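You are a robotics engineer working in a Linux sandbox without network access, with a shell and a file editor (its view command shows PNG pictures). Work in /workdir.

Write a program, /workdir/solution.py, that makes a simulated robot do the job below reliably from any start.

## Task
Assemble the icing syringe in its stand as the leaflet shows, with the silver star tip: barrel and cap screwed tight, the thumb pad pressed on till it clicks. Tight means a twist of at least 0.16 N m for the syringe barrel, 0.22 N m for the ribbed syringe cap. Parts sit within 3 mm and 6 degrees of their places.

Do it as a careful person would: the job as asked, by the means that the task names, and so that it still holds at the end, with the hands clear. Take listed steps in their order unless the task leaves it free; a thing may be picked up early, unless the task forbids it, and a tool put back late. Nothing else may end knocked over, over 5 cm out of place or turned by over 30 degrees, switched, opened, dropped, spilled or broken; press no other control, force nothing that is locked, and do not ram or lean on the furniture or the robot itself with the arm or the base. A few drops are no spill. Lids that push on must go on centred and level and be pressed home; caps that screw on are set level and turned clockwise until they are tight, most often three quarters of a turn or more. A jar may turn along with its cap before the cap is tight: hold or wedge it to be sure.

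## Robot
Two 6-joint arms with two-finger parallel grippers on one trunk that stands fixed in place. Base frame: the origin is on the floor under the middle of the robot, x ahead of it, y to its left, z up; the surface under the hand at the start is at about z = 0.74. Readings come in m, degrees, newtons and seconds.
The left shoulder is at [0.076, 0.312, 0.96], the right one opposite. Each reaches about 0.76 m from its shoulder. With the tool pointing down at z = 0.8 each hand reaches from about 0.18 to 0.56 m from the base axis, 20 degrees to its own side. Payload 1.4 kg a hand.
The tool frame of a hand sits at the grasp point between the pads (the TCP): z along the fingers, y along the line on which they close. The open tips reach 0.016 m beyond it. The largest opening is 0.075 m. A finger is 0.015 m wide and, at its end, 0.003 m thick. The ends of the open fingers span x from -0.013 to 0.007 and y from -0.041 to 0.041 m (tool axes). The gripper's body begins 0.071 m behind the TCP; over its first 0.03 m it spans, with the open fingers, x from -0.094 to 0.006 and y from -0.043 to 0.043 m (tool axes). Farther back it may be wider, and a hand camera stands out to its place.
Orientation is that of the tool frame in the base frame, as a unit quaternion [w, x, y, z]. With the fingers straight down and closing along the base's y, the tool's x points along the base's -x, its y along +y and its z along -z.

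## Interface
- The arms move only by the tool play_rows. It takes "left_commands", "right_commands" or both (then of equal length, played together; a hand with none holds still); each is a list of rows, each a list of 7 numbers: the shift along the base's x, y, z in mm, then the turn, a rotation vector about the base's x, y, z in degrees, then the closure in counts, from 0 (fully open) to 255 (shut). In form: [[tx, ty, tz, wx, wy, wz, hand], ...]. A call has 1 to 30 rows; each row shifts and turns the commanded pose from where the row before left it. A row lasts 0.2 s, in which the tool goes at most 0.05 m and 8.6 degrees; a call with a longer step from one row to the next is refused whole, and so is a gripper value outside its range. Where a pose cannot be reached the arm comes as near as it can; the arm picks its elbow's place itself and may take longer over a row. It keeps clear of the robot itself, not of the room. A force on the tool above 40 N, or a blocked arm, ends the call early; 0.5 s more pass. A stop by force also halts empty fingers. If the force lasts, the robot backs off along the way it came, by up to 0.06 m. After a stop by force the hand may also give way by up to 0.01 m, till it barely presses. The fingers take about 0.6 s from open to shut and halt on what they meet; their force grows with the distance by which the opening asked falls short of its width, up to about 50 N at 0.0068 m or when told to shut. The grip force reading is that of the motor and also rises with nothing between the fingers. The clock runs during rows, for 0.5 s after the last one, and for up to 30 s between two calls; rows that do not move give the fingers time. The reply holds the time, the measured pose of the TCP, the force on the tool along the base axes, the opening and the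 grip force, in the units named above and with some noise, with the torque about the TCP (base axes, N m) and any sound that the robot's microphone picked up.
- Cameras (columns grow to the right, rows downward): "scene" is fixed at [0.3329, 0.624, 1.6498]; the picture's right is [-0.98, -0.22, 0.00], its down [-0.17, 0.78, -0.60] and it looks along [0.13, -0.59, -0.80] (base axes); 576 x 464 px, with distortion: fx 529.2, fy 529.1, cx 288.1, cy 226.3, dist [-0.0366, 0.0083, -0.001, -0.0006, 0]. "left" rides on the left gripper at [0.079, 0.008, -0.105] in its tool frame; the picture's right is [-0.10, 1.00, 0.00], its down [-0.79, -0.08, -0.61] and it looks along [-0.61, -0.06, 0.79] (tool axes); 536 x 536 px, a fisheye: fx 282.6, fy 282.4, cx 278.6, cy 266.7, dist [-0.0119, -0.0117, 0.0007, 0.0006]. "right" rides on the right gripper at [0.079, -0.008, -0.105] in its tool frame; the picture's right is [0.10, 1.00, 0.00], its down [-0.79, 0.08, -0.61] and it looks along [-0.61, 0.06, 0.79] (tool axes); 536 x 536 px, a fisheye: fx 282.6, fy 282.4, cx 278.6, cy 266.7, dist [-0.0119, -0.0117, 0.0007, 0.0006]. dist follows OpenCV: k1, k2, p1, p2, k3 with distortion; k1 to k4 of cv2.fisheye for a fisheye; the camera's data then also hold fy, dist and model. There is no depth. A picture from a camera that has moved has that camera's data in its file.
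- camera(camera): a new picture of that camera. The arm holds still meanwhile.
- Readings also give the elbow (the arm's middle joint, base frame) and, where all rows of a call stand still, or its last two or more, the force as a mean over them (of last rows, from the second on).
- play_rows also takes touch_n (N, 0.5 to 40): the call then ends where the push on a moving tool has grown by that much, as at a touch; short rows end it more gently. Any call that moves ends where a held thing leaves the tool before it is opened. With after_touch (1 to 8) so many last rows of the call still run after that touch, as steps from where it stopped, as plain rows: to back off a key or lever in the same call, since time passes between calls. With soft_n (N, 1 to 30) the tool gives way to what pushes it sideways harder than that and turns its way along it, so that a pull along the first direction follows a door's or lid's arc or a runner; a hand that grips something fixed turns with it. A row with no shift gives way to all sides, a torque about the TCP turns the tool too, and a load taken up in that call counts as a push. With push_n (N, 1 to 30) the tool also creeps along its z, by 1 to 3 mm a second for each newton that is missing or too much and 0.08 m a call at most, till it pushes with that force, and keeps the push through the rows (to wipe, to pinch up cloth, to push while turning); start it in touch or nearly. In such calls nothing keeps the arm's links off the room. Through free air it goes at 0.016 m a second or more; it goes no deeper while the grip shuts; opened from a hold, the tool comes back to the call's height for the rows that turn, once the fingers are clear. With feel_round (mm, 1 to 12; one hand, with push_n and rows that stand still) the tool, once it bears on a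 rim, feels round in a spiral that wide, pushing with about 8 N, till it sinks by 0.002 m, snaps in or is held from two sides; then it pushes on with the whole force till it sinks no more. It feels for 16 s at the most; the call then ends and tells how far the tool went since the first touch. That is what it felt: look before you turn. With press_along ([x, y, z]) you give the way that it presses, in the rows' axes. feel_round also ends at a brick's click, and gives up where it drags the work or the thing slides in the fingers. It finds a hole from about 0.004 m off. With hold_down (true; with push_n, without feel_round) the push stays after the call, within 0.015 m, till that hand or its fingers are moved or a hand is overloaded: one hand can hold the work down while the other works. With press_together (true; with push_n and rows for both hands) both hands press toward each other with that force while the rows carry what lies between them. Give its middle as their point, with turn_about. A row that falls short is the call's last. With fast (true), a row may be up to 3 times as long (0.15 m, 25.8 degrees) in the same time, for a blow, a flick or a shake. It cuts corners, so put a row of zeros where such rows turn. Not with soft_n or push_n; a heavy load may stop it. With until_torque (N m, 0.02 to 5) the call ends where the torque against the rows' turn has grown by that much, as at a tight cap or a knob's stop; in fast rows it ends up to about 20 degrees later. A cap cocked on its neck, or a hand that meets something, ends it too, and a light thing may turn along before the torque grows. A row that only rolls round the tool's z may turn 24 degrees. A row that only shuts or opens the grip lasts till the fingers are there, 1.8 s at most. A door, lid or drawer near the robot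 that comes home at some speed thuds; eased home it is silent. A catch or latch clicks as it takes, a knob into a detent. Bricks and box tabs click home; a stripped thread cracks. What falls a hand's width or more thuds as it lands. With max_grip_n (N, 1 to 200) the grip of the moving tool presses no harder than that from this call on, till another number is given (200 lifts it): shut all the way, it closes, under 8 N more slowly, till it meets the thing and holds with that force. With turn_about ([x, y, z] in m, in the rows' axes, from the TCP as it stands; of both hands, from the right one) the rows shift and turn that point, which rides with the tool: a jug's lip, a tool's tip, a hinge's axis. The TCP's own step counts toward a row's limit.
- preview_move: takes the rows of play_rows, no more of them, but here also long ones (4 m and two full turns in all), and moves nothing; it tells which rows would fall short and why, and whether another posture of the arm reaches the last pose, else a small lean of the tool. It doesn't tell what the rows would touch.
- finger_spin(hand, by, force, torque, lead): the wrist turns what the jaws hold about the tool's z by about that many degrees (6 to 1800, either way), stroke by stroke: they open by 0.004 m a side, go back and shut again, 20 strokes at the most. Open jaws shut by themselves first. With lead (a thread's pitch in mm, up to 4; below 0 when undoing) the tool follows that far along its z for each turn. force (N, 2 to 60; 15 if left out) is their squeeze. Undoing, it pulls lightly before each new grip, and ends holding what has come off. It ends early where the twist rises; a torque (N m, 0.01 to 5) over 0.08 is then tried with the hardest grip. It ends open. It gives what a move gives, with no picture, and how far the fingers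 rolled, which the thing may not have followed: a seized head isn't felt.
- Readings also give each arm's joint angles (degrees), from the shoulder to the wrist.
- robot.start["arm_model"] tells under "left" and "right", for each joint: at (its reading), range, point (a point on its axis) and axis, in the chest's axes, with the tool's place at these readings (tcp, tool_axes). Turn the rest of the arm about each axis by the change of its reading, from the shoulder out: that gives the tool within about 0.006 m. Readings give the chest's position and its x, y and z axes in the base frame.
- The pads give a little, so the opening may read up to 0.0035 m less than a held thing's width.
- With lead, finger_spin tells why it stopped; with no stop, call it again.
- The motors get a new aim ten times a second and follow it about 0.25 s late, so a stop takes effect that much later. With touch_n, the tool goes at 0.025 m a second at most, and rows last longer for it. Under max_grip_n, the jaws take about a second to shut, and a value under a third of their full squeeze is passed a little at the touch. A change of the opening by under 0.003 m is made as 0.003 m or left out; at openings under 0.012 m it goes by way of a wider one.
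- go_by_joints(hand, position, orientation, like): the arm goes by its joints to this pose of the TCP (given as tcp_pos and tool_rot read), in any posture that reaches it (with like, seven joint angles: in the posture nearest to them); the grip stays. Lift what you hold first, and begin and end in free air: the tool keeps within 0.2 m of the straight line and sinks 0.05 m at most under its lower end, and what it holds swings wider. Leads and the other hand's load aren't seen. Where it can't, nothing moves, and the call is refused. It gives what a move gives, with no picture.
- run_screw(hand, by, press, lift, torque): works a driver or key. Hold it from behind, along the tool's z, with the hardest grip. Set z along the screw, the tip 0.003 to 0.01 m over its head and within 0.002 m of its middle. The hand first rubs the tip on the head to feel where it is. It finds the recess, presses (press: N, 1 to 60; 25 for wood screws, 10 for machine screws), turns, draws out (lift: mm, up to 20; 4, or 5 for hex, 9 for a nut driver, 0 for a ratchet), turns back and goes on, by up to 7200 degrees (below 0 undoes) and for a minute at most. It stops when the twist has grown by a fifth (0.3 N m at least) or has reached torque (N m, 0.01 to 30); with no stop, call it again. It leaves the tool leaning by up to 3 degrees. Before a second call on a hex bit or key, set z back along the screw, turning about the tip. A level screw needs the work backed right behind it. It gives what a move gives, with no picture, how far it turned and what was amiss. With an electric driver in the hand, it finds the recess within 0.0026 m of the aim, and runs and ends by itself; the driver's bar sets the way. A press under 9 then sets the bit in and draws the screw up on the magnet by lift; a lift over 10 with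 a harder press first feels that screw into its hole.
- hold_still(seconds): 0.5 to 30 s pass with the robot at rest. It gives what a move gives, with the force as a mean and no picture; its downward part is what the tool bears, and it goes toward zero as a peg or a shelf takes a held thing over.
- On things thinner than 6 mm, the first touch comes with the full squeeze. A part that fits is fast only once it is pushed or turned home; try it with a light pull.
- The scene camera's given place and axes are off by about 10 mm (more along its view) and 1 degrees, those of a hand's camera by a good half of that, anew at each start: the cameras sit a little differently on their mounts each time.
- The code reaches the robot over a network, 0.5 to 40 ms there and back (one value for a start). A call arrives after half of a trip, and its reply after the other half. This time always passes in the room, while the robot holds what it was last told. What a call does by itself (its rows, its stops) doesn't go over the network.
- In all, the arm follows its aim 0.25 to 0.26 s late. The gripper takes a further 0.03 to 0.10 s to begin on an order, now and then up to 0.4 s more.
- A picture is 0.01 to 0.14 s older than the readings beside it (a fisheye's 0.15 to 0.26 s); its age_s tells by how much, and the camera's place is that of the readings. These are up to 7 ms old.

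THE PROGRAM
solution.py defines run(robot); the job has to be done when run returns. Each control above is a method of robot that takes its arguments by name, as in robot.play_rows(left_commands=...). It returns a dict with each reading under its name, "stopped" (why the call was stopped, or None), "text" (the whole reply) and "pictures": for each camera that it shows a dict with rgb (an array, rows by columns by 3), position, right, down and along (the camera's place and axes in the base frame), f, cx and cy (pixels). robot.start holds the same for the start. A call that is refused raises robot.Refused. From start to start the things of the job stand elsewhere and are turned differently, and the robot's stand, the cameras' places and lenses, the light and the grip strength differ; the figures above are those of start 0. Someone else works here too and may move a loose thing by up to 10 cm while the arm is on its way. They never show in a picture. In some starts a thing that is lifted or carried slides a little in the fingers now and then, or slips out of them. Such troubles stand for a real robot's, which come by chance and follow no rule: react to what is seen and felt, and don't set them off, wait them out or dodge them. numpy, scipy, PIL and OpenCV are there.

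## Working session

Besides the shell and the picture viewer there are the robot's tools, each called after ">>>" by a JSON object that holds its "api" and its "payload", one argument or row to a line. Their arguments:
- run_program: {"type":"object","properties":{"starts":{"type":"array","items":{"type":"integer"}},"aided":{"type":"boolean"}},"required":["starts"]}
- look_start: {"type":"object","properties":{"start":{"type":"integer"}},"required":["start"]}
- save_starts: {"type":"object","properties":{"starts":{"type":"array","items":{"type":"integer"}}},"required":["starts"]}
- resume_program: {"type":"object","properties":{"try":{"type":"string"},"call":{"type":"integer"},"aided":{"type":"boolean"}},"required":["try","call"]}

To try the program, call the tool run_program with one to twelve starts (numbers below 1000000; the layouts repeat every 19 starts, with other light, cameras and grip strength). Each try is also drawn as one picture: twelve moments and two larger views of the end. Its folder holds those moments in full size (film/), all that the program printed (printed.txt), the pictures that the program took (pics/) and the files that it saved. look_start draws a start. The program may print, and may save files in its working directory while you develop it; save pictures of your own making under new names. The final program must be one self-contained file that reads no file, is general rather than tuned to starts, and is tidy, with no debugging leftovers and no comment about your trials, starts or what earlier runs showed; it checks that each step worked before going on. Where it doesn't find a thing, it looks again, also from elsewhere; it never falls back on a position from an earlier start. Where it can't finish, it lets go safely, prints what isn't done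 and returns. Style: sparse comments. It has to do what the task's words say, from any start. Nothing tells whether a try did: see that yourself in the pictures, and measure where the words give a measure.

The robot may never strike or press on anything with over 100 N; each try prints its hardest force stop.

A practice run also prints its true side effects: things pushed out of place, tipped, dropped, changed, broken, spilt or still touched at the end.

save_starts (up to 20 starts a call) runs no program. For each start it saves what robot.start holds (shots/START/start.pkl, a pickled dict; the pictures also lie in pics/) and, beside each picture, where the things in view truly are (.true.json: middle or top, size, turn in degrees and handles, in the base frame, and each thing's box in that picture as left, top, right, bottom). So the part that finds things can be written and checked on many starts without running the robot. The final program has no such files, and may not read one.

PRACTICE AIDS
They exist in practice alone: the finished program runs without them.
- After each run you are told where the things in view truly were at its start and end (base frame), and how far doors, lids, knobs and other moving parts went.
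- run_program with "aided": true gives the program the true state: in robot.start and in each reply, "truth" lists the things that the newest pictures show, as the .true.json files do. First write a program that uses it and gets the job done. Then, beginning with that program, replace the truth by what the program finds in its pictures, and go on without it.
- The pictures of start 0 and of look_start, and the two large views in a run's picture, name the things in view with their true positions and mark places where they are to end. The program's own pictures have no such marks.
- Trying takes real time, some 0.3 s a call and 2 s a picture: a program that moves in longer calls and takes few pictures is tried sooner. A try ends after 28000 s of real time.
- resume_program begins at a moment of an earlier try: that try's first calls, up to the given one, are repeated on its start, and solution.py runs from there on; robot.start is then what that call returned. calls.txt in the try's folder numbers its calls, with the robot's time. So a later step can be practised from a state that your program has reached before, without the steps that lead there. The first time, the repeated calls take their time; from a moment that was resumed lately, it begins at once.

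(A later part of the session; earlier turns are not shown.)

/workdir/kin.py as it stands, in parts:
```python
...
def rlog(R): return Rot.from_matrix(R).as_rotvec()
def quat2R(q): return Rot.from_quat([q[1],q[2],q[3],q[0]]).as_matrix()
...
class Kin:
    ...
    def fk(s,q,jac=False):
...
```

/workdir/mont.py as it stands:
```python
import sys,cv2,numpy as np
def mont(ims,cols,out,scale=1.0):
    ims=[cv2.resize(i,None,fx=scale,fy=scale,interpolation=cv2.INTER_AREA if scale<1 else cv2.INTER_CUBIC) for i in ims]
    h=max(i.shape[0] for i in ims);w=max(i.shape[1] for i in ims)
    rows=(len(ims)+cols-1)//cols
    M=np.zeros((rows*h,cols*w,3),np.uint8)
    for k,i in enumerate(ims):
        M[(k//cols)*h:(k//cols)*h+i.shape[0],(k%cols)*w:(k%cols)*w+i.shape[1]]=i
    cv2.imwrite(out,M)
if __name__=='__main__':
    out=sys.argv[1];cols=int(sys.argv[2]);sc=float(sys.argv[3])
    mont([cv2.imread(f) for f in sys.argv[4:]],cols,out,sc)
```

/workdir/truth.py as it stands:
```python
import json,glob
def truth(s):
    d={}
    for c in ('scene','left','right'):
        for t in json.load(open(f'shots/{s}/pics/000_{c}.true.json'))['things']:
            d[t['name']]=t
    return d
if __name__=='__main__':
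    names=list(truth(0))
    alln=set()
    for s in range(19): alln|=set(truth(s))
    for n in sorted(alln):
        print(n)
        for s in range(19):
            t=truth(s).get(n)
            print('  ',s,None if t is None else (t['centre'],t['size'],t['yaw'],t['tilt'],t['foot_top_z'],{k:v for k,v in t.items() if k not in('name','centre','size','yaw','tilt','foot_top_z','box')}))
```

View /workdir/v/a.png

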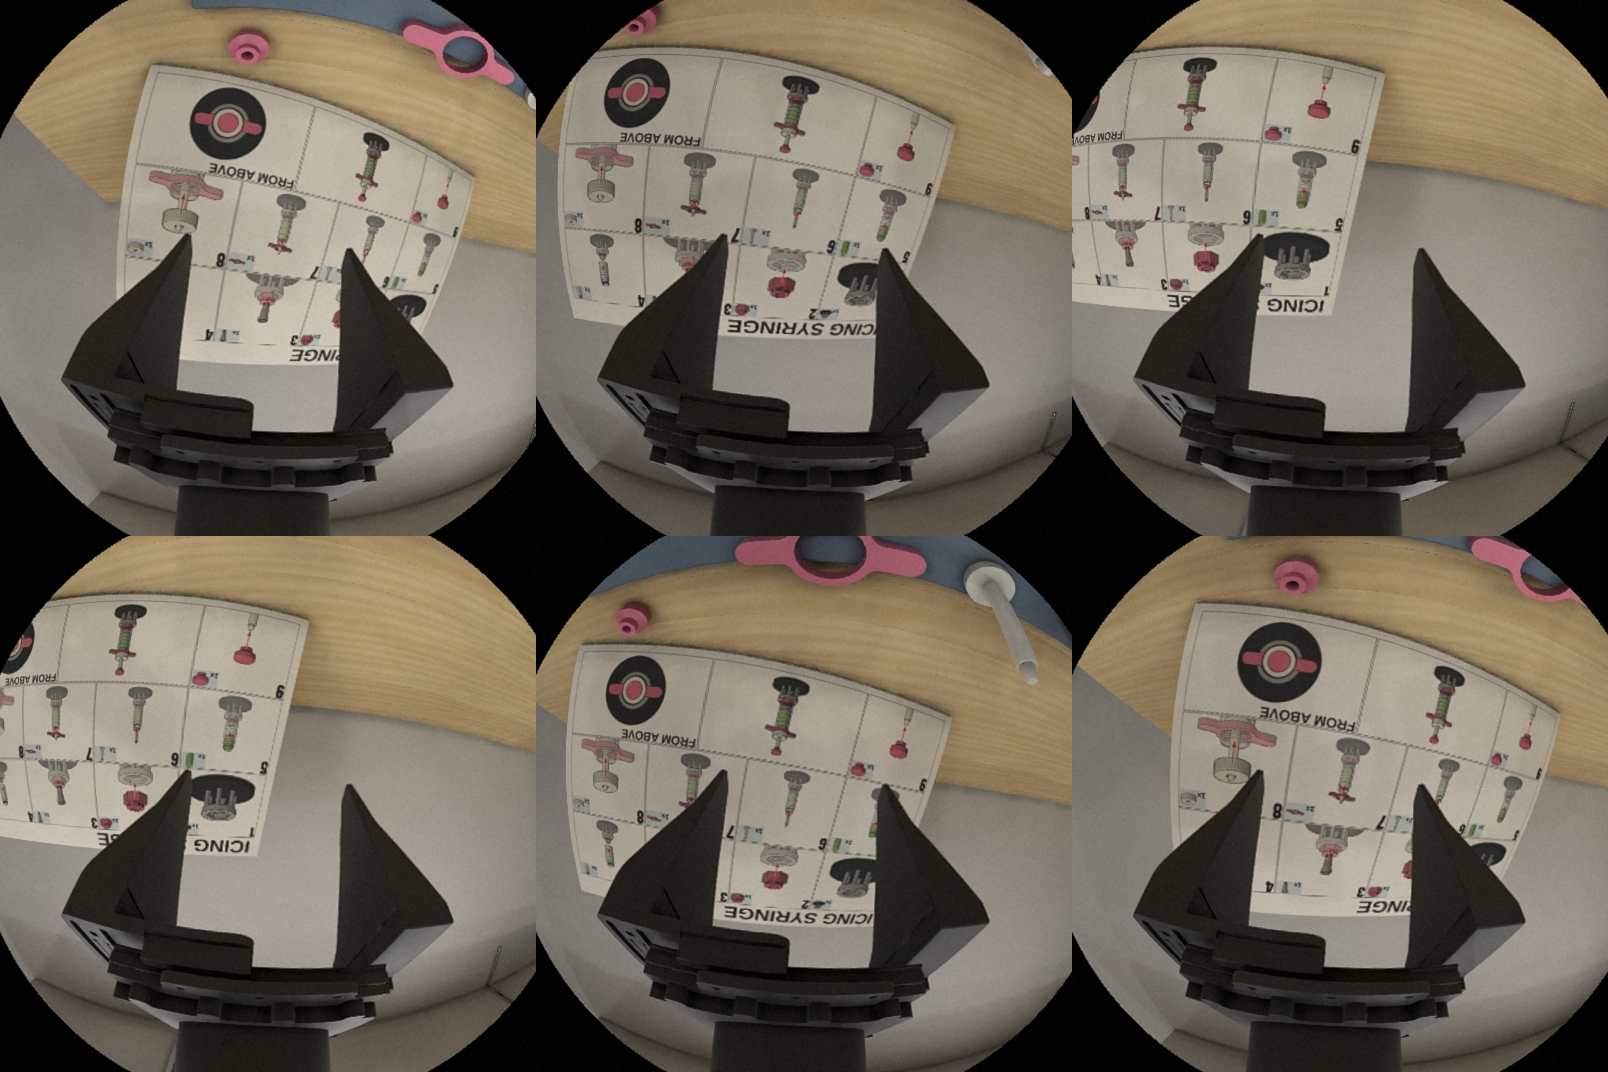

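```bash
cd /workdir; python - <<'E'
import cv2
from mont import mont
P='runs/004_start0/pics/'
def crop(f,x0,y0,x1,y1,s):
    i=cv2.imread(P+f)[y0:y1,x0:x1]
    return cv2.resize(cv2.rotate(i,cv2.ROTATE_180),None,fx=s,fy=s,interpolation=cv2.INTER_CUBIC)
mont([crop('004_right.png',20,40,430,340,2.2),crop('013_right.png',90,60,500,380,2.2)],2,'v/a.png')
import glob
fs=sorted(glob.glob(P+'*_right.png'))[7:]+sorted(glob.glob(P+'*_left.png'))[1:]
mont([cv2.imread(f)[0:400] for f in fs if '023' in f or '032' in f or '037' in f or 'left' in f],3,'v/b.png')
E
```

```text
(no output)
```

View /workdir/v/a.png

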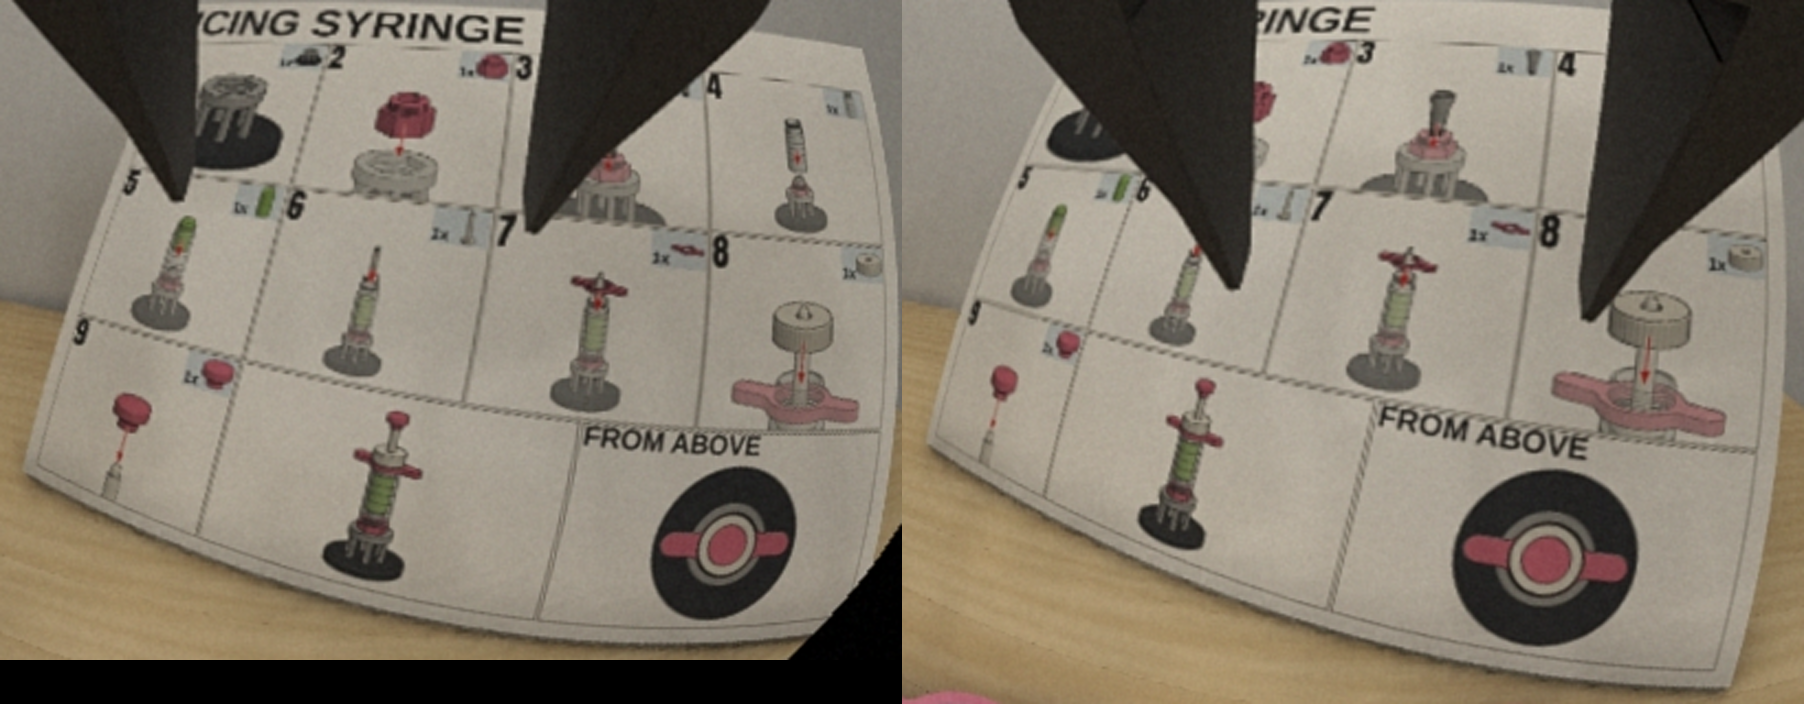

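View /workdir/v/b.png

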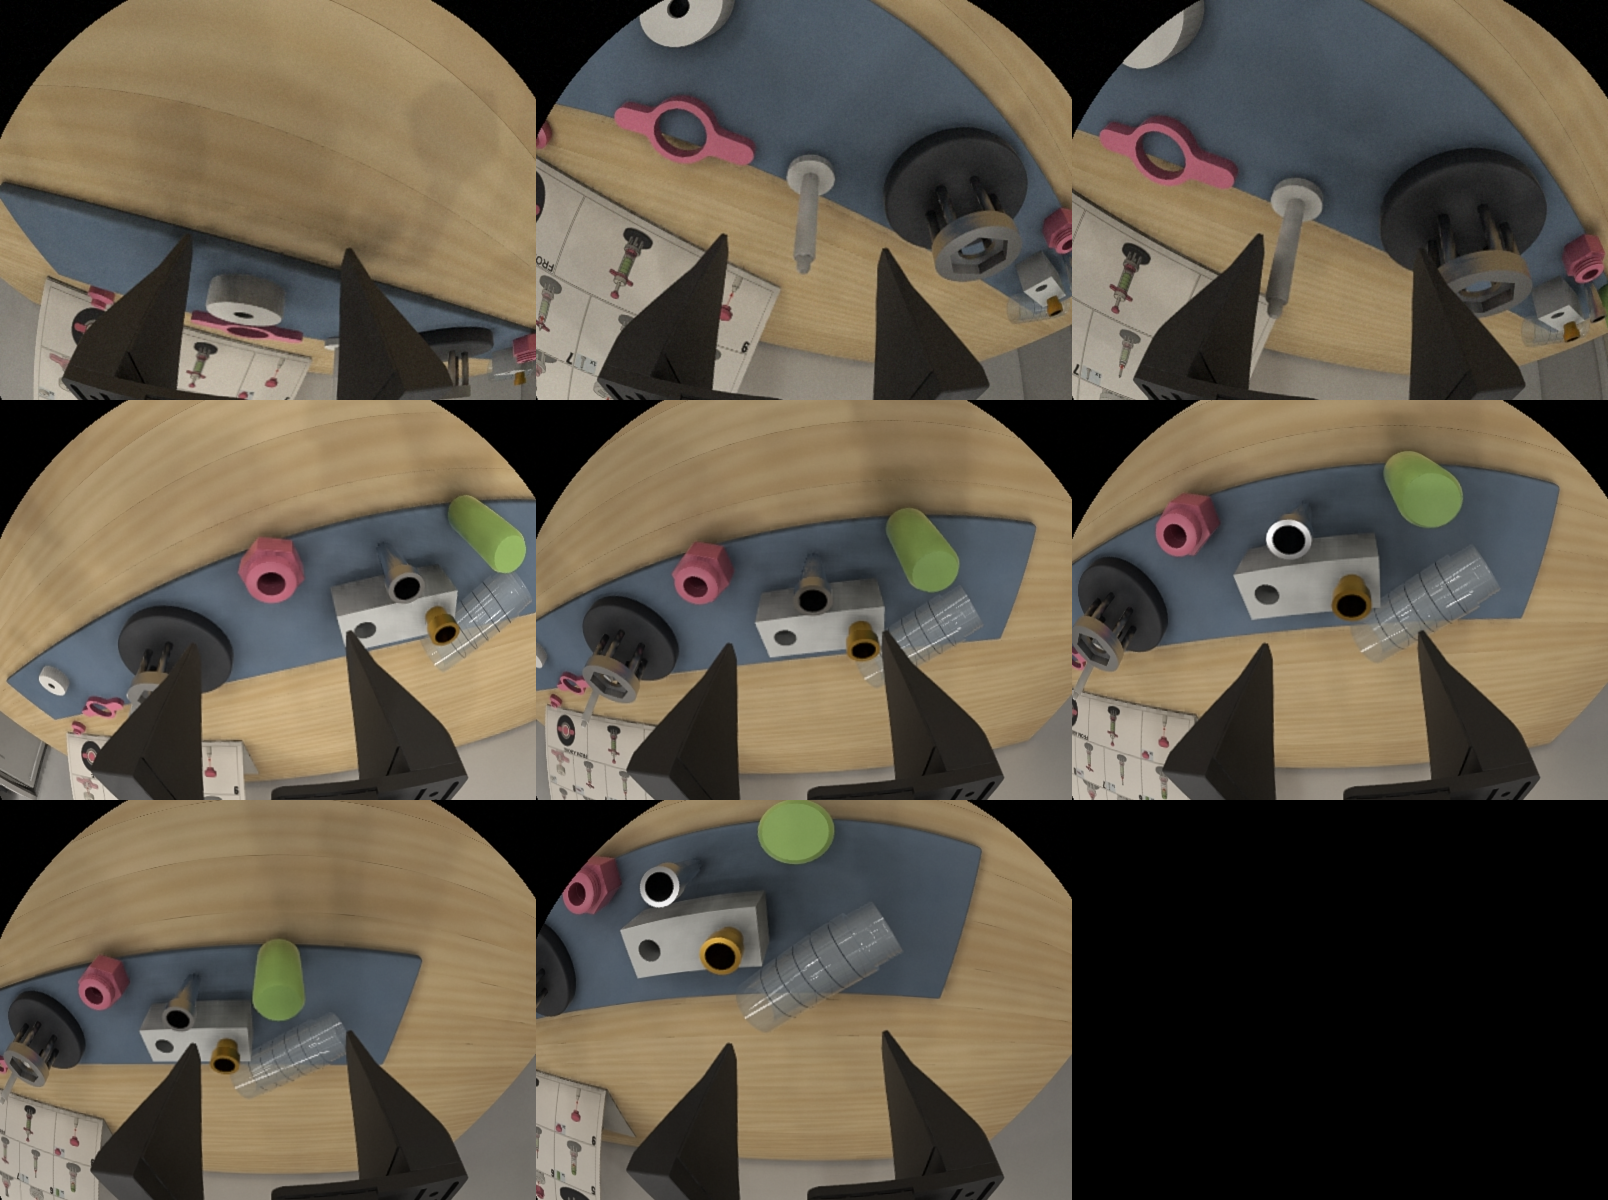

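```bash
cd /workdir; python - <<'E'
import pickle,numpy as np
from kin import *
np.set_printoptions(precision=4,suppress=True,linewidth=150)
st=pickle.load(open('shots/0/start.pkl','rb'))
S=pickle.load(open('runs/004_start0/shots.pkl','rb'))
for s in S[::2]:
    h=s['cam'];k=Kin(st,h);r=s['read']
    q=np.radians(r[h+'_joint angles'])[J];p,R=k.fk(q)
    pm=np.array(r[h+'_tcp_pos']);Rm=quat2R(r[h+'_tool_rot'])
    pic=s['pic'];Rc=np.array([pic['right'],pic['down'],pic['along']]).T
    print(h,(pm-p)*1000,np.degrees(rlog(Rm@R.T)),Rm.T@(pic['position']-pm),np.degrees(rlog(Rm.T@Rc)))
for i in range(0,19,2):
    st=pickle.load(open(f'shots/{i}/start.pkl','rb'))
    for h in('left','right'):
        k=Kin(st,h);p,R,Jm,P=k.fk(np.radians([0,0,90,90,90,0]),True)
        pic=st['pictures'][h];Rc=np.array([pic['right'],pic['down'],pic['along']]).T
        pm=np.array(st[h+'_tcp_pos']);Rm=quat2R(st[h+'_tool_rot'])
        print(i,h,p,Rm.T@(pic['position']-pm),np.degrees(rlog(Rm.T@Rc)).round(1),pic['rgb'].shape,pic['f'],pic['cx'],pic['cy'],pic['dist'][:2],pic['age_s'])
k=Kin(st,'right');p,R,Jm,P=k.fk(np.radians([0,0,90,90,90,0]),True);print(p,R,P,Jm[3:].T)
E
python mont.py v/a.png 5 0.62 shots/{1,2,3,4,5,6,7,8,9,10,11,12,13,14,17}/pics/000_left.png
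```

```text
right [0.519  0.1892 0.2602] [-0.0874 -0.1592 -0.0361] [ 0.0793 -0.0079 -0.1041] [-30.6156 -27.5226  81.1394]
right [ 0.0019  0.8039 -0.3312] [ 0.084  -0.0316  0.0457] [ 0.0795 -0.0079 -0.1045] [-30.4064 -27.6321  81.054 ]
right [-0.4208  0.6127  0.0322] [0.015  0.0607 0.1311] [ 0.079  -0.0078 -0.1037] [-30.5717 -27.7648  81.1003]
right [0.2655 0.2579 0.1685] [-0.0101 -0.0042 -0.0112] [ 0.0789 -0.0075 -0.1039] [-30.6256 -27.6527  81.096 ]
right [-0.2456  0.8551 -0.5517] [-0.0237  0.0976  0.078 ] [ 0.0789 -0.0084 -0.1041] [-30.6398 -27.7357  81.0649]
right [ 0.137   0.0501 -0.3263] [ 0.0138 -0.0478 -0.1265] [ 0.079  -0.0084 -0.1042] [-30.5938 -27.5607  81.0668]
left [0.137  0.2497 0.1735] [-0.0825 -0.1039  0.0037] [ 0.0785  0.0073 -0.1047] [-28.4281 -31.2405  91.7794]
left [-0.1345  0.2477  0.3701] [ 0.0442 -0.0037  0.0443] [ 0.0787  0.0076 -0.1043] [-28.4124 -31.3513  91.7718]
0 left [0.2811 0.2997 1.0436] [ 0.0789  0.0075 -0.1046] [-28.5 -31.3  91.7] (536, 536, 3) 282.6 278.6 266.7 [-0.0119 -0.0117] 0.214
0 right [ 0.2808 -0.3003  1.0436] [ 0.0788 -0.0078 -0.1043] [-30.6 -27.7  81.1] (536, 536, 3) 282.6 278.6 266.7 [-0.0119 -0.0117] 0.213
2 left [0.2811 0.2999 1.0436] [ 0.0792  0.0085 -0.1048] [-28.5 -31.4  91.8] (536, 536, 3) 282.6 278.6 266.7 [-0.0119 -0.0117] 0.215
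2 right [ 0.2809 -0.3001  1.0436] [ 0.0796 -0.0071 -0.1043] [-30.6 -27.8  81.1] (536, 536, 3) 282.6 278.6 266.7 [-0.0119 -0.0117] 0.197
4 left [0.2811 0.2998 1.0437] [ 0.0796  0.0074 -0.1047] [-28.4 -31.4  91.7] (536, 536, 3) 282.6 278.6 266.7 [-0.0119 -0.0117] 0.177
4 right [ 0.2811 -0.3002  1.0437] [ 0.0818 -0.0084 -0.1023] [-30.6 -27.7  81.1] (536, 536, 3) 282.6 278.6 266.7 [-0.0119 -0.0117] 0.213
6 left [0.2812 0.2999 1.0436] [ 0.0787  0.0078 -0.1047] [-28.3 -31.2  91.8] (536, 536, 3) 282.6 278.6 266.7 [-0.0119 -0.0117] 0.174
6 right [ 0.2809 -0.3001  1.0436] [ 0.0789 -0.0077 -0.1038] [-30.6 -27.7  81.1] (536, 536, 3) 282.6 278.6 266.7 [-0.0119 -0.0117] 0.227
8 left [0.2812 0.3    1.0437] [ 0.0799  0.0084 -0.1048] [-28.5 -31.4  91.7] (536, 536, 3) 282.6 278.6 266.7 [-0.0119 -0.0117] 0.181
8 right [ 0.2808 -0.3     1.0437] [ 0.0798 -0.0077 -0.1038] [-30.6 -27.8  81.1] (536, 536, 3) 282.6 278.6 266.7 [-0.0119 -0.0117] 0.176
10 left [0.281  0.2997 1.0436] [ 0.0787  0.0072 -0.1047] [-28.6 -31.4  91.6] (536, 536, 3) 282.6 278.6 266.7 [-0.0119 -0.0117] 0.212
10 right [ 0.2809 -0.3003  1.0436] [ 0.0786 -0.0081 -0.104 ] [-30.6 -27.7  81. ] (536, 536, 3) 282.6 278.6 266.7 [-0.0119 -0.0117] 0.207
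12 left [0.281  0.2998 1.0437] [ 0.0795  0.007  -0.105 ] [-28.3 -31.4  91.8] (536, 536, 3) 282.6 278.6 266.7 [-0.0119 -0.0117] 0.246
12 right [ 0.2807 -0.3001  1.0437] [ 0.0791 -0.0083 -0.1039] [-30.5 -27.7  81.2] (536, 536, 3) 282.6 278.6 266.7 [-0.0119 -0.0117] 0.229
14 left [0.2812 0.3001 1.0437] [ 0.079   0.0067 -0.105 ] [-28.6 -31.3  91.7] (536, 536, 3) 282.6 278.6 266.7 [-0.0119 -0.0117] 0.189
14 right [ 0.281  -0.2999  1.0437] [ 0.0787 -0.0082 -0.104 ] [-30.7 -27.8  81.1] (536, 536, 3) 282.6 278.6 266.7 [-0.0119 -0.0117] 0.18
16 left [0.281  0.3    1.0438] [ 0.0797  0.0082 -0.105 ] [-28.4 -31.2  91.8] (536, 536, 3) 282.6 278.6 266.7 [-0.0119 -0.0117] 0.219
16 right [ 0.2807 -0.3     1.0438] [ 0.0799 -0.0078 -0.104 ] [-30.7 -27.6  81.1] (536, 536, 3) 282.6 278.6 266.7 [-0.0119 -0.0117] 0.192
18 left [0.281  0.3    1.0438] [ 0.0801  0.0078 -0.1045] [-28.5 -31.3  91.8] (536, 536, 3) 282.6 278.6 266.7 [-0.0119 -0.0117] 0.229
18 right [ 0.2808 -0.3     1.0438] [ 0.0796 -0.0084 -0.104 ] [-30.5 -27.6  81.2] (536, 536, 3) 282.6 278.6 266.7 [-0.0119 -0.0117] 0.188
[ 0.2808 -0.3     1.0438] [[-1.      0.0004  0.    ]
 [ 0.0004  1.      0.0001]
 [-0.      0.0001 -1.    ]] [[ 0.0598 -0.2999  0.9192]
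 [ 0.0798 -0.2999  0.9601]
 [ 0.0798 -0.2999  1.2241]
 [ 0.3247 -0.3     1.2841]
 [ 0.3643 -0.3001  1.2101]
 [ 0.3248 -0.3001  1.1748]] [[ 0.      0.      1.    ]
 [ 0.0004  1.      0.    ]
 [ 0.0004  1.      0.    ]
 [ 0.0004  1.     -0.    ]
 [-1.      0.0004 -0.    ]
 [ 0.      0.0001 -1.    ]]
```

View /workdir/v/a.png

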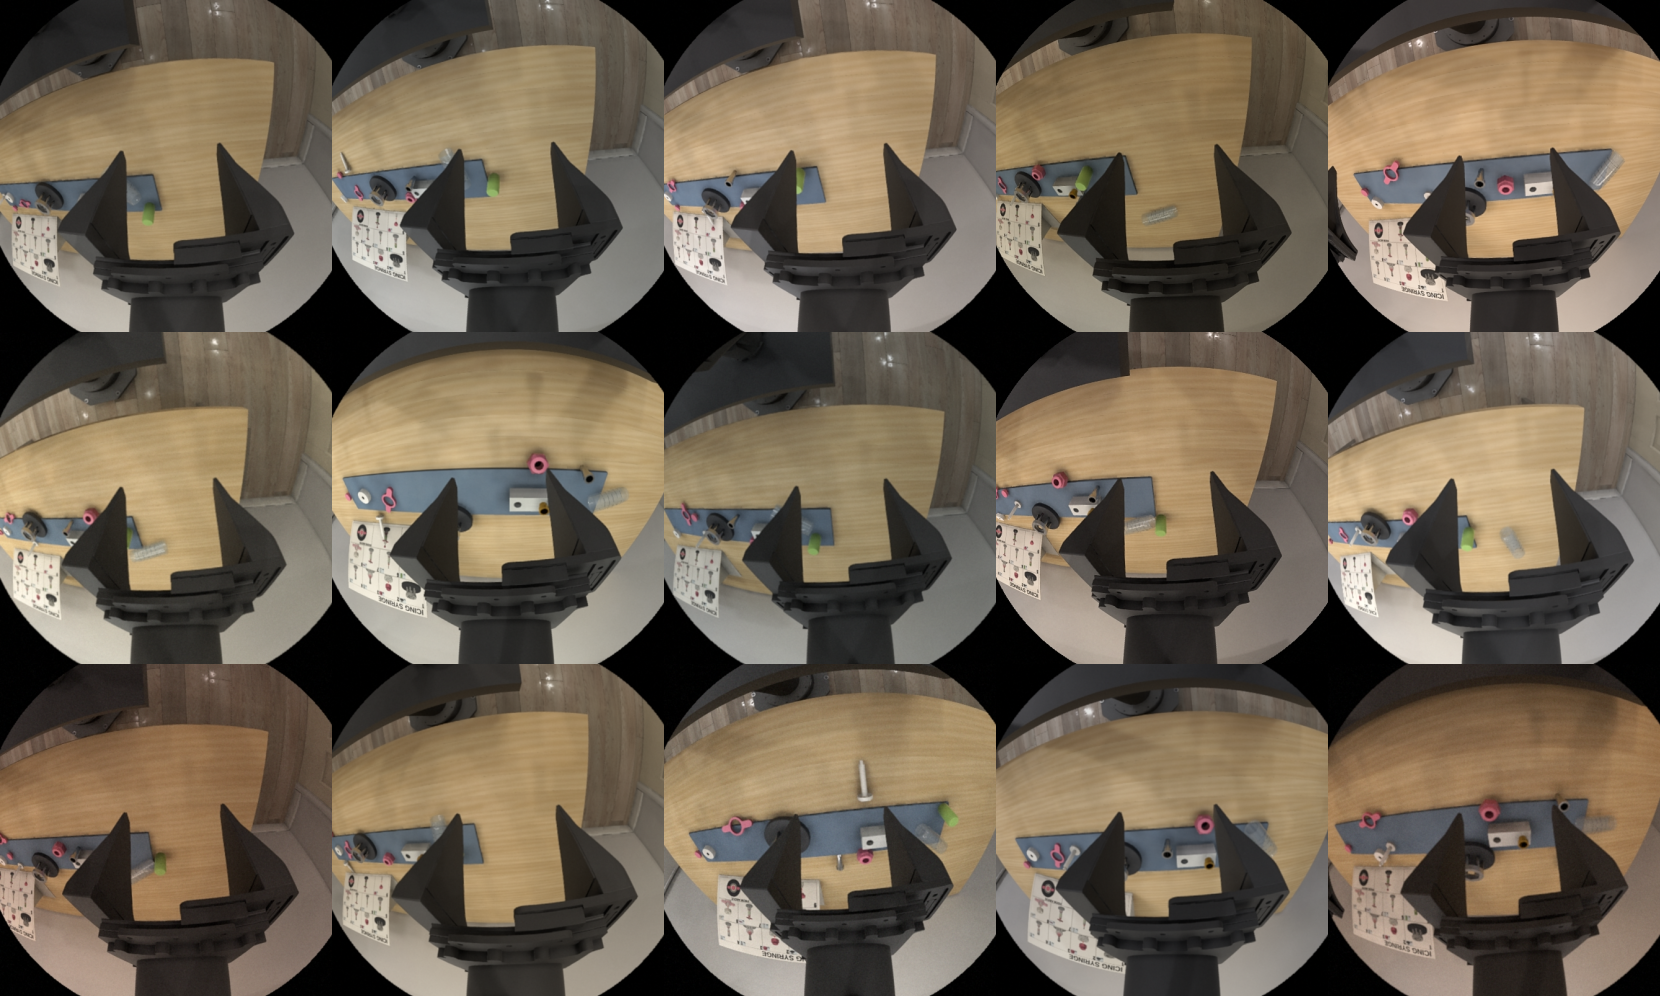

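```bash
cd /workdir; mkdir -p src
cat > src/geo.py <<'E'
import cv2
import numpy as np
from scipy.spatial.transform import Rotation

X, Y, Z = np.eye(3)
DOWN = np.diag([-1.0, 1.0, -1.0])
rad, deg, norm = np.radians, np.degrees, np.linalg.norm


def unit(v):
    v = np.asarray(v, float)
    return v / np.maximum(norm(v, axis=-1, keepdims=True), 1e-12)


def rot(v):
    return Rotation.from_rotvec(v).as_matrix()


def rotvec(R):
    return Rotation.from_matrix(R).as_rotvec()


def spin(axis, angle):
    return rot(np.multiply.outer(angle, axis))


def angle(a, b):
    return deg(np.arccos(np.clip(np.sum(unit(a) * unit(b), -1), -1, 1)))


def align(a, b):
    """The least rotation that takes direction a to direction b."""
    c = np.cross(a, b)
    if norm(c) < 1e-9:
        c = np.cross(a, X if abs(a[0]) < 0.9 else Y)
    return rot(unit(c) * rad(angle(a, b)))


def pose(R=np.eye(3), p=(0, 0, 0)):
    R, p = np.asarray(R, float), np.asarray(p, float)
    T = np.zeros(np.broadcast_shapes(R.shape[:-2], p.shape[:-1]) + (4, 4))
    T[..., :3, :3], T[..., :3, 3], T[..., 3, 3] = R, p, 1
    return T


def inv(T):
    R = np.swapaxes(T[..., :3, :3], -1, -2)
    return pose(R, -(R @ T[..., :3, 3:])[..., 0])


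def apply(T, P):
    return np.asarray(P) @ np.swapaxes(T[..., :3, :3], -1, -2) + (T[:3, 3] if T.ndim == 2 else T[..., None, :3, 3])


def shifted(T, d):
    return pose(T[..., :3, :3], T[..., :3, 3] + d)


def nudged(T, d):
    """T shifted by d[:3] and turned about its own origin by d[3:], both in the outer frame."""
    return pose(rot(d[3:]) @ T[:3, :3], T[:3, 3] + d[:3])


def offset(A, B):
    """The nudge that takes pose A to pose B."""
    return np.r_[B[:3, 3] - A[:3, 3], rotvec(B[:3, :3] @ A[:3, :3].T)]


def leaning(heading, lean, roll=0.0):
    """Tool axes with the fingers leaning from straight down toward a heading (degrees)."""
    return spin(Z, rad(heading)) @ spin(Y, -rad(lean)) @ DOWN @ spin(Z, rad(roll))
E
cat > src/chain.py <<'E'
from geo import *


class Chain:
    """Closed-form kinematics of one arm, in angles that mean the same for both arms."""
    USED = [0, 1, 3, 4, 5, 6]
    ZERO = rad([0, 0, 90, 90, 90, 0])
    SHOULDER = np.array([0.02, 0.96])
    UPPER, FORE, WRIST = 0.264, np.array([0.245, 0.06]), 0.074
    TCP = np.array([0.044, 0.0, 0.1663])

    def __init__(self, model, side):
        self.base = np.array([*model['point'][0][:2], 0.0])
        self.sign = np.array([-1, 1, 1, 1, 1, 1] if side == 'left' else [1, 1, 1, 1, -1, -1])
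        self.range = np.sort((rad(model['range'])[self.USED].T - self.ZERO) * self.sign, axis=0)

    def angles(self, reading):
        return (rad(reading)[self.USED] - self.ZERO) * self.sign

    def links(self, q):
        """Points on and directions of the six joint axes, and the tool's pose."""
        q = np.moveaxis(np.asarray(q, float), -1, 0)
        R1 = spin(Z, q[0])
        R2, R3, R4 = (R1 @ spin(Y, a) for a in np.cumsum(q[1:4], axis=0))
        R5 = R4 @ spin(X, q[4])
        R = R5 @ spin(Z, q[5]) @ DOWN
        shoulder = self.base + R1 @ [self.SHOULDER[0], 0, self.SHOULDER[1]]
        elbow = shoulder + R2 @ [0, 0, self.UPPER]
        pitch = elbow + R3 @ [self.FORE[0], 0, self.FORE[1]]
        wrist = pitch - R4 @ [0, 0, self.WRIST]
        points = np.stack([self.base + 0 * wrist, shoulder, elbow, pitch, wrist, wrist], -2)
        axes = np.stack([R1 @ Z, R1 @ Y, R1 @ Y, R1 @ Y, R4 @ X, R5 @ Z], -2)
        return points, axes, pose(R, wrist + R @ self.TCP)

    def forward(self, q):
        return self.links(q)[2]

    def jacobian(self, q):
        points, axes, T = self.links(q)
        return np.vstack([np.cross(axes, T[:3, 3] - points).T, axes.T])

    def inverse(self, T):
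        """Joint angles, and how many degrees they keep from their limits (negative: out of reach)."""
        R = T[..., :3, :3]
        wrist = T[..., :3, 3] - R @ self.TCP - self.base
        heading = np.arctan2(wrist[..., 1], wrist[..., 0])
        M = spin(Z, -heading) @ R @ DOWN
        pitch = np.arctan2(M[..., 0, 2], M[..., 2, 2])
        yaw = -np.arcsin(np.clip(M[..., 1, 2], -1, 1))
        roll = np.arctan2(M[..., 1, 0], M[..., 1, 1])
        r = norm(wrist[..., :2], axis=-1) + self.WRIST * np.sin(pitch) - self.SHOULDER[0]
        h = wrist[..., 2] + self.WRIST * np.cos(pitch) - self.SHOULDER[1]
        fore = norm(self.FORE)
        cos = (r * r + h * h - self.UPPER ** 2 - fore ** 2) / (2 * self.UPPER * fore)
        bend = np.arccos(np.clip(cos, -1, 1))
        shoulder = np.arctan2(r, h) - np.arctan2(fore * np.sin(bend), self.UPPER + fore * np.cos(bend))
        elbow = bend - np.arctan2(*self.FORE)
        q = np.stack([heading, shoulder, elbow, pitch - shoulder - elbow, yaw, roll], -1)
        slack = deg(np.minimum(q - self.range[0], self.range[1] - q).min(-1))
        stretch = np.where(cos < 1, (deg(bend) - 16) / 2, -8 - 100 * (cos - 1))
        return q, np.minimum(slack, np.minimum(stretch, 200 * (norm(wrist[..., :2], axis=-1) - 0.07)))
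E
cat > ex.py <<'E'
import sys,pickle,time
sys.path.insert(0,'/workdir/src')
from chain import *
LOG=None
def log(*a):
    global LOG
    if LOG is None: LOG=open('log.txt','a')
    print(*a,file=LOG,flush=True)
np.set_printoptions(precision=4,suppress=True,linewidth=160)
def readpose(r,h):
    q=r[h+'_tool_rot']; return pose(Rotation.from_quat([*q[1:],q[0]]).as_matrix(),r[h+'_tcp_pos'])
class Ex:
    def __init__(s,robot):
        s.r=robot; s.last=robot.start
        st=robot.start if 'arm_model' in robot.start else pickle.load(open('/workdir/shots/0/start.pkl','rb'))
        s.ch={h:Chain(st['arm_model'][h],h) for h in('left','right')}
        s.aim={h:readpose(s.last,h) for h in s.ch}
        s.g={'left':0,'right':0}; s.shots=[]; s.moves=[]
    def pose(s,h): return readpose(s.last,h)
    def q(s,h): return s.ch[h].angles(s.last[h+'_joint angles'])
    def play(s,h,Ts,still=0,**kw):
        rows=[];A=s.aim[h]
        for T in Ts:
            d=offset(A,T);A=T;rows.append([*map(float,d[:3]*1000),*map(float,deg(d[3:])),s.g[h]])
        rows+=[[0]*6+[s.g[h]]]*still
        for i in range(0,len(rows),30):
            q0=s.q(h)
            s.last=s.r.play_rows(**{h+'_commands':rows[i:i+30]},**kw)
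            if s.last['stopped'] or 'out of reach' in s.last['text']:
                log('stopped',s.last['stopped'],[l for l in s.last['text'].split('\n') if 'reach' in l]); s.aim[h]=s.pose(h); return s.last
        s.aim[h]=A
        s.moves.append((h,q0,s.ch[h].inverse(A)[0],s.q(h),s.last[h+'_force'],s.last[h+'_wrist_torque'],s.pose(h),A))
        return s.last
    def move(s,h,T,step=0.03,joint=True,**kw):
        c=s.ch[h];q1,m=c.inverse(T)
        if m<0.5: log('unreachable',h,T[:3,3],m); return None
        d=offset(s.aim[h],T)
        n=int(max(1,np.ceil(norm(d[:3])/step),np.ceil(deg(norm(d[3:]))/6)))
        if joint:
            q0=c.inverse(s.aim[h])[0];n=int(max(n,np.ceil(deg(abs(q1-q0).max())/5)))+1
            Ts=c.forward(q0+np.outer(np.arange(1,n+1)/n,q1-q0))
        else: Ts=[nudged(s.aim[h],d*(i+1)/n) for i in range(n)]
        return s.play(h,Ts,**kw)
    def grip(s,h,g,**kw):
        s.g[h]=g; s.last=s.r.play_rows(**{h+'_commands':[[0,0,0,0,0,0,g]]},**kw); return s.last
    def shot(s,cam,tag=''):
        r=s.r.camera(camera=cam); pic=r['pictures'][cam]
        s.shots.append(dict(cam=cam,tag=tag,pic=pic,read={k:v for k,v in s.last.items() if k not in('pictures','text')},truth=r.get('truth')))
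        return pic
    def save(s):
        pickle.dump(s.shots,open('shots.pkl','wb'));pickle.dump(s.moves,open('moves.pkl','wb'))
    def true(s,name):
        for t in s.r.start['truth']:
            if name in t['name']: return np.array(t['centre']),t
    def head(s,h,p):
        d=np.array(p[:2])-s.ch[h].base[:2]; return deg(np.arctan2(d[1],d[0]))
E
python - <<'E'
from ex import *
S=pickle.load(open('runs/004_start0/shots.pkl','rb'))
st=pickle.load(open('shots/0/start.pkl','rb'))
for s in S[::3]:
    h=s['cam'];c=Chain(st['arm_model'][h],h);q=c.angles(s['read'][h+'_joint angles']);T=readpose(s['read'],h)
    q2,m=c.inverse(T);print(offset(c.forward(q),T)*1000,deg(q2-q),m,norm(offset(c.forward(q2),T)))
print(deg(c.range))
E
cat > solution.py <<'E'
import sys
sys.path.insert(0,'/workdir')
from ex import *
def run(robot):
    e=Ex(robot);t0=time.time()
    rng=np.random.default_rng(1)
    for h,sg in (('left',1),('right',-1)):
        for y in (0.1,0.3,0.5):
            p=[0.48,sg*y,0.93]
            e.move(h,pose(leaning(0.5*e.head(h,p),12),p),still=1); e.shot(h,'survey')
        k=0
        while k<12:
            p=[rng.uniform(0.3,0.56),sg*rng.uniform(0.0,0.45),rng.uniform(0.89,0.95)]
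            R=leaning(e.head(h,p),rng.uniform(-5,35),0)@spin(X,rad(rng.uniform(-25,25)))@spin(Z,rad(rng.uniform(-70,70)))
            T=pose(R,p)
            if e.ch[h].inverse(T)[1]<5: continue
            e.move(h,T,still=1); e.shot(h,'cal');k+=1
        e.move(h,pose(leaning(0,0),[0.27,sg*0.42,0.97]))
    e.save();log('real',time.time()-t0)
E
```

```text
[ 0.293  -0.2517  0.2066 -1.593  -2.788  -0.9932] [ 0.0091 -0.0618  0.1385 -0.2316 -0.118   0.0197] 21.988845172597873 5.978921921400977e-16
[ 0.2037 -0.1621 -0.4759  1.2334  1.2022  1.0324] [-0.0583  0.1187 -0.156   0.0594  0.1501  0.0172] -6.358402722317977 2.399627896464051e-16
[ 0.0292 -0.1561  0.128  -0.2259 -0.0833 -0.5431] [-0.0116 -0.0132 -0.007   0.0142 -0.0205 -0.0112] 27.56612877379696 1.7412109317014344e-16
[-0.4022  0.1063 -0.3924 -0.6922  1.4714  0.0098] [ 0.0285  0.0284  0.0156  0.0489 -0.01   -0.0261] 2.427409729608593 1.5967726171419496e-16
[ 0.1643 -0.1403  0.0948 -1.3925 -1.8827 -0.2625] [ 0.0115 -0.0683  0.0971 -0.144  -0.0732 -0.0075] 31.56816129587304 1.321086892952835e-16
[ 0.5182  0.0595  0.2791  1.6505 -0.8137  1.1126] [-0.0293  0.0761 -0.1987  0.0686  0.1118  0.0663] 15.220279543230493 1.121004207367976e-16
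[[-173.  -88.  -88. -178.  -88. -118.]
 [ 148.  118.   85.   -2.   88.  118.]]
```

>>> {"api": "run_program", "payload": {
  "starts": [0,4,9,13],
  "aided": true
}}

```text
start 0: the program ran to its end; ended at 102 s after 62 calls; force stops 0; side effects: none; picture: runs/005_start0/film.png
truly, at the start (base frame, m): syringe stand middle [0.522, 0.05, 0.782], turned -90.0 degrees; six-sided syringe nose middle [0.465, 0.177, 0.765], turned 93.0 degrees; collared star tip middle [0.477, 0.259, 0.776], turned -77.0 degrees; chilled buttercream roll middle [0.458, 0.329, 0.781], turned 102.0 degrees; syringe plunger middle [0.573, -0.052, 0.792], turned 80.0 degrees; winged finger grip middle [0.579, -0.148, 0.754], turned -88.0 degrees; syringe barrel middle [0.555, 0.341, 0.772], turned 132.0 degrees; ribbed syringe cap middle [0.494, -0.171, 0.758], turned -167.0 degrees; thumb pad middle [0.632, -0.308, 0.75], turned 34.0 degrees; collared plain tip middle [0.522, 0.287, 0.781], turned -90.0 degrees
truly, at the end (base frame, m): syringe stand middle [0.522, 0.05, 0.782], turned -90.0 degrees; six-sided syringe nose middle [0.465, 0.177, 0.765], turned 93.0 degrees; collared star tip middle [0.477, 0.259, 0.776], turned -77.0 degrees; chilled buttercream roll middle [0.458, 0.329, 0.781], turned 102.0 degrees; syringe plunger middle [0.573, -0.052, 0.792], turned 80.0 degrees; winged finger grip middle [0.579, -0.148, 0.754], turned -88.0 degrees; syringe barrel middle [0.555, 0.341, 0.772], turned 132.0 degrees; ribbed syringe cap middle [0.494, -0.171, 0.758], turned -167.0 degrees; thumb pad middle [0.632, -0.308, 0.75], turned 34.0 degrees; collared plain tip middle [0.522, 0.287, 0.781], turned -90.0 degrees

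start 4: the program ran to its end; ended at 100 s after 62 calls; force stops 0; side effects: none; picture: runs/005_start4/film.png
truly, at the start (base frame, m): syringe stand middle [0.522, -0.1, 0.782], turned -90.0 degrees; six-sided syringe nose middle [0.465, 0.011, 0.765], turned -111.0 degrees; collared star tip middle [0.574, 0.129, 0.776], turned -22.0 degrees; chilled buttercream roll middle [0.481, 0.187, 0.781], turned -4.0 degrees; syringe plunger middle [0.553, -0.195, 0.792], turned 52.0 degrees; winged finger grip middle [0.522, -0.303, 0.754], turned -30.0 degrees; syringe barrel middle [0.687, 0.352, 0.762], turned -157.0 degrees; ribbed syringe cap middle [0.586, -0.471, 0.758], turned -93.0 degrees; thumb pad middle [0.435, -0.429, 0.75], turned 12.0 degrees; syringe parts board middle [0.522, -0.1, 0.763], turned -90.0 degrees; collared plain tip middle [0.522, 0.137, 0.781], turned -90.0 degrees
truly, at the end (base frame, m): syringe stand middle [0.522, -0.1, 0.782], turned -90.0 degrees; six-sided syringe nose middle [0.465, 0.011, 0.765], turned -111.0 degrees; collared star tip middle [0.574, 0.129, 0.776], turned -22.0 degrees; chilled buttercream roll middle [0.481, 0.187, 0.781], turned -4.0 degrees; syringe plunger middle [0.553, -0.195, 0.792], turned 52.0 degrees; winged finger grip middle [0.522, -0.303, 0.754], turned -30.0 degrees; syringe barrel middle [0.687, 0.352, 0.762], turned -157.0 degrees; ribbed syringe cap middle [0.586, -0.471, 0.758], turned -93.0 degrees; thumb pad middle [0.435, -0.429, 0.75], turned 12.0 degrees; collared plain tip middle [0.522, 0.137, 0.781], turned -90.0 degrees

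start 9: the program ran to its end; ended at 103 s after 62 calls; force stops 0; side effects: none; picture: runs/005_start9/film.png
truly, at the start (base frame, m): syringe stand middle [0.533, 0.055, 0.782], turned -15.0 degrees; six-sided syringe nose middle [0.386, 0.197, 0.761], turned 3.0 degrees; collared star tip middle [0.421, 0.306, 0.776], turned -140.0 degrees; chilled buttercream roll middle [0.552, 0.464, 0.771], turned 88.0 degrees; syringe plunger middle [0.472, -0.065, 0.792], turned -90.0 degrees; winged finger grip middle [0.415, -0.206, 0.754], turned -63.0 degrees; syringe barrel middle [0.553, 0.392, 0.77], turned -1.0 degrees; ribbed syringe cap middle [0.551, -0.293, 0.756], turned -79.0 degrees; thumb pad middle [0.411, -0.099, 0.76], turned -68.0 degrees; collared plain tip middle [0.472, 0.287, 0.781], turned -90.0 degrees
truly, at the end (base frame, m): syringe stand middle [0.533, 0.055, 0.782], turned -15.0 degrees; six-sided syringe nose middle [0.386, 0.197, 0.761], turned 3.0 degrees; collared star tip middle [0.421, 0.306, 0.776], turned -140.0 degrees; chilled buttercream roll middle [0.552, 0.464, 0.771], turned 88.0 degrees; syringe plunger middle [0.472, -0.065, 0.792], turned -90.0 degrees; winged finger grip middle [0.415, -0.206, 0.754], turned -63.0 degrees; syringe barrel middle [0.553, 0.392, 0.77], turned -1.0 degrees; ribbed syringe cap middle [0.551, -0.293, 0.756], turned -79.0 degrees; thumb pad middle [0.411, -0.099, 0.76], turned -68.0 degrees; collared plain tip middle [0.472, 0.287, 0.781], turned -90.0 degrees

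start 13: the program ran to its end; ended at 100 s after 62 calls; force stops 0; side effects: none; picture: runs/005_start13/film.png
truly, at the start (base frame, m): syringe stand middle [0.502, 0.077, 0.782], turned 85.0 degrees; six-sided syringe nose middle [0.591, 0.27, 0.765], turned -168.0 degrees; collared star tip middle [0.619, 0.197, 0.749], turned -128.0 degrees; chilled buttercream roll middle [0.466, 0.479, 0.781], turned -60.0 degrees; syringe plunger middle [0.379, 0.275, 0.751], turned 79.0 degrees; winged finger grip middle [0.45, -0.058, 0.754], turned -86.0 degrees; syringe barrel middle [0.55, 0.456, 0.772], turned 139.0 degrees; ribbed syringe cap middle [0.534, -0.236, 0.758], turned -22.0 degrees; thumb pad middle [0.545, -0.314, 0.751], turned -28.0 degrees; collared plain tip middle [0.522, 0.337, 0.781], turned -90.0 degrees; syringe parts board middle [0.522, 0.1, 0.763], turned -90.0 degrees
truly, at the end (base frame, m): syringe stand middle [0.502, 0.077, 0.782], turned 85.0 degrees; six-sided syringe nose middle [0.591, 0.27, 0.765], turned -168.0 degrees; collared star tip middle [0.619, 0.197, 0.749], turned -128.0 degrees; chilled buttercream roll middle [0.466, 0.479, 0.781], turned -60.0 degrees; syringe plunger middle [0.379, 0.275, 0.751], turned 79.0 degrees; winged finger grip middle [0.45, -0.058, 0.754], turned -86.0 degrees; syringe barrel middle [0.55, 0.456, 0.772], turned 139.0 degrees; ribbed syringe cap middle [0.534, -0.236, 0.758], turned -22.0 degrees; thumb pad middle [0.545, -0.314, 0.751], turned -28.0 degrees; collared plain tip middle [0.522, 0.337, 0.781], turned -90.0 degrees; syringe parts board middle [0.522, 0.1, 0.763], turned -90.0 degrees
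```

```bash
cd /workdir; tail -n 3 runs/00[5-8]*/log.txt
```

```text
==> runs/005_start0/log.txt <==
real 53.24926209449768

==> runs/005_start13/log.txt <==
real 54.676822900772095

==> runs/005_start4/log.txt <==
real 54.412821769714355

==> runs/005_start9/log.txt <==
real 57.82529878616333
```

```bash
cd /workdir; python - <<'E'
import pickle,cv2
from mont import mont
ims=[]
for r in ('005_start4','005_start13'):
    S=pickle.load(open(f'runs/{r}/shots.pkl','rb'))
    ims+=[s['pic']['rgb'][:400,:,::-1] for s in S if s['tag']=='survey']
mont(ims,3,'v/a.png',0.9)
E
```

```text
(no output)
```

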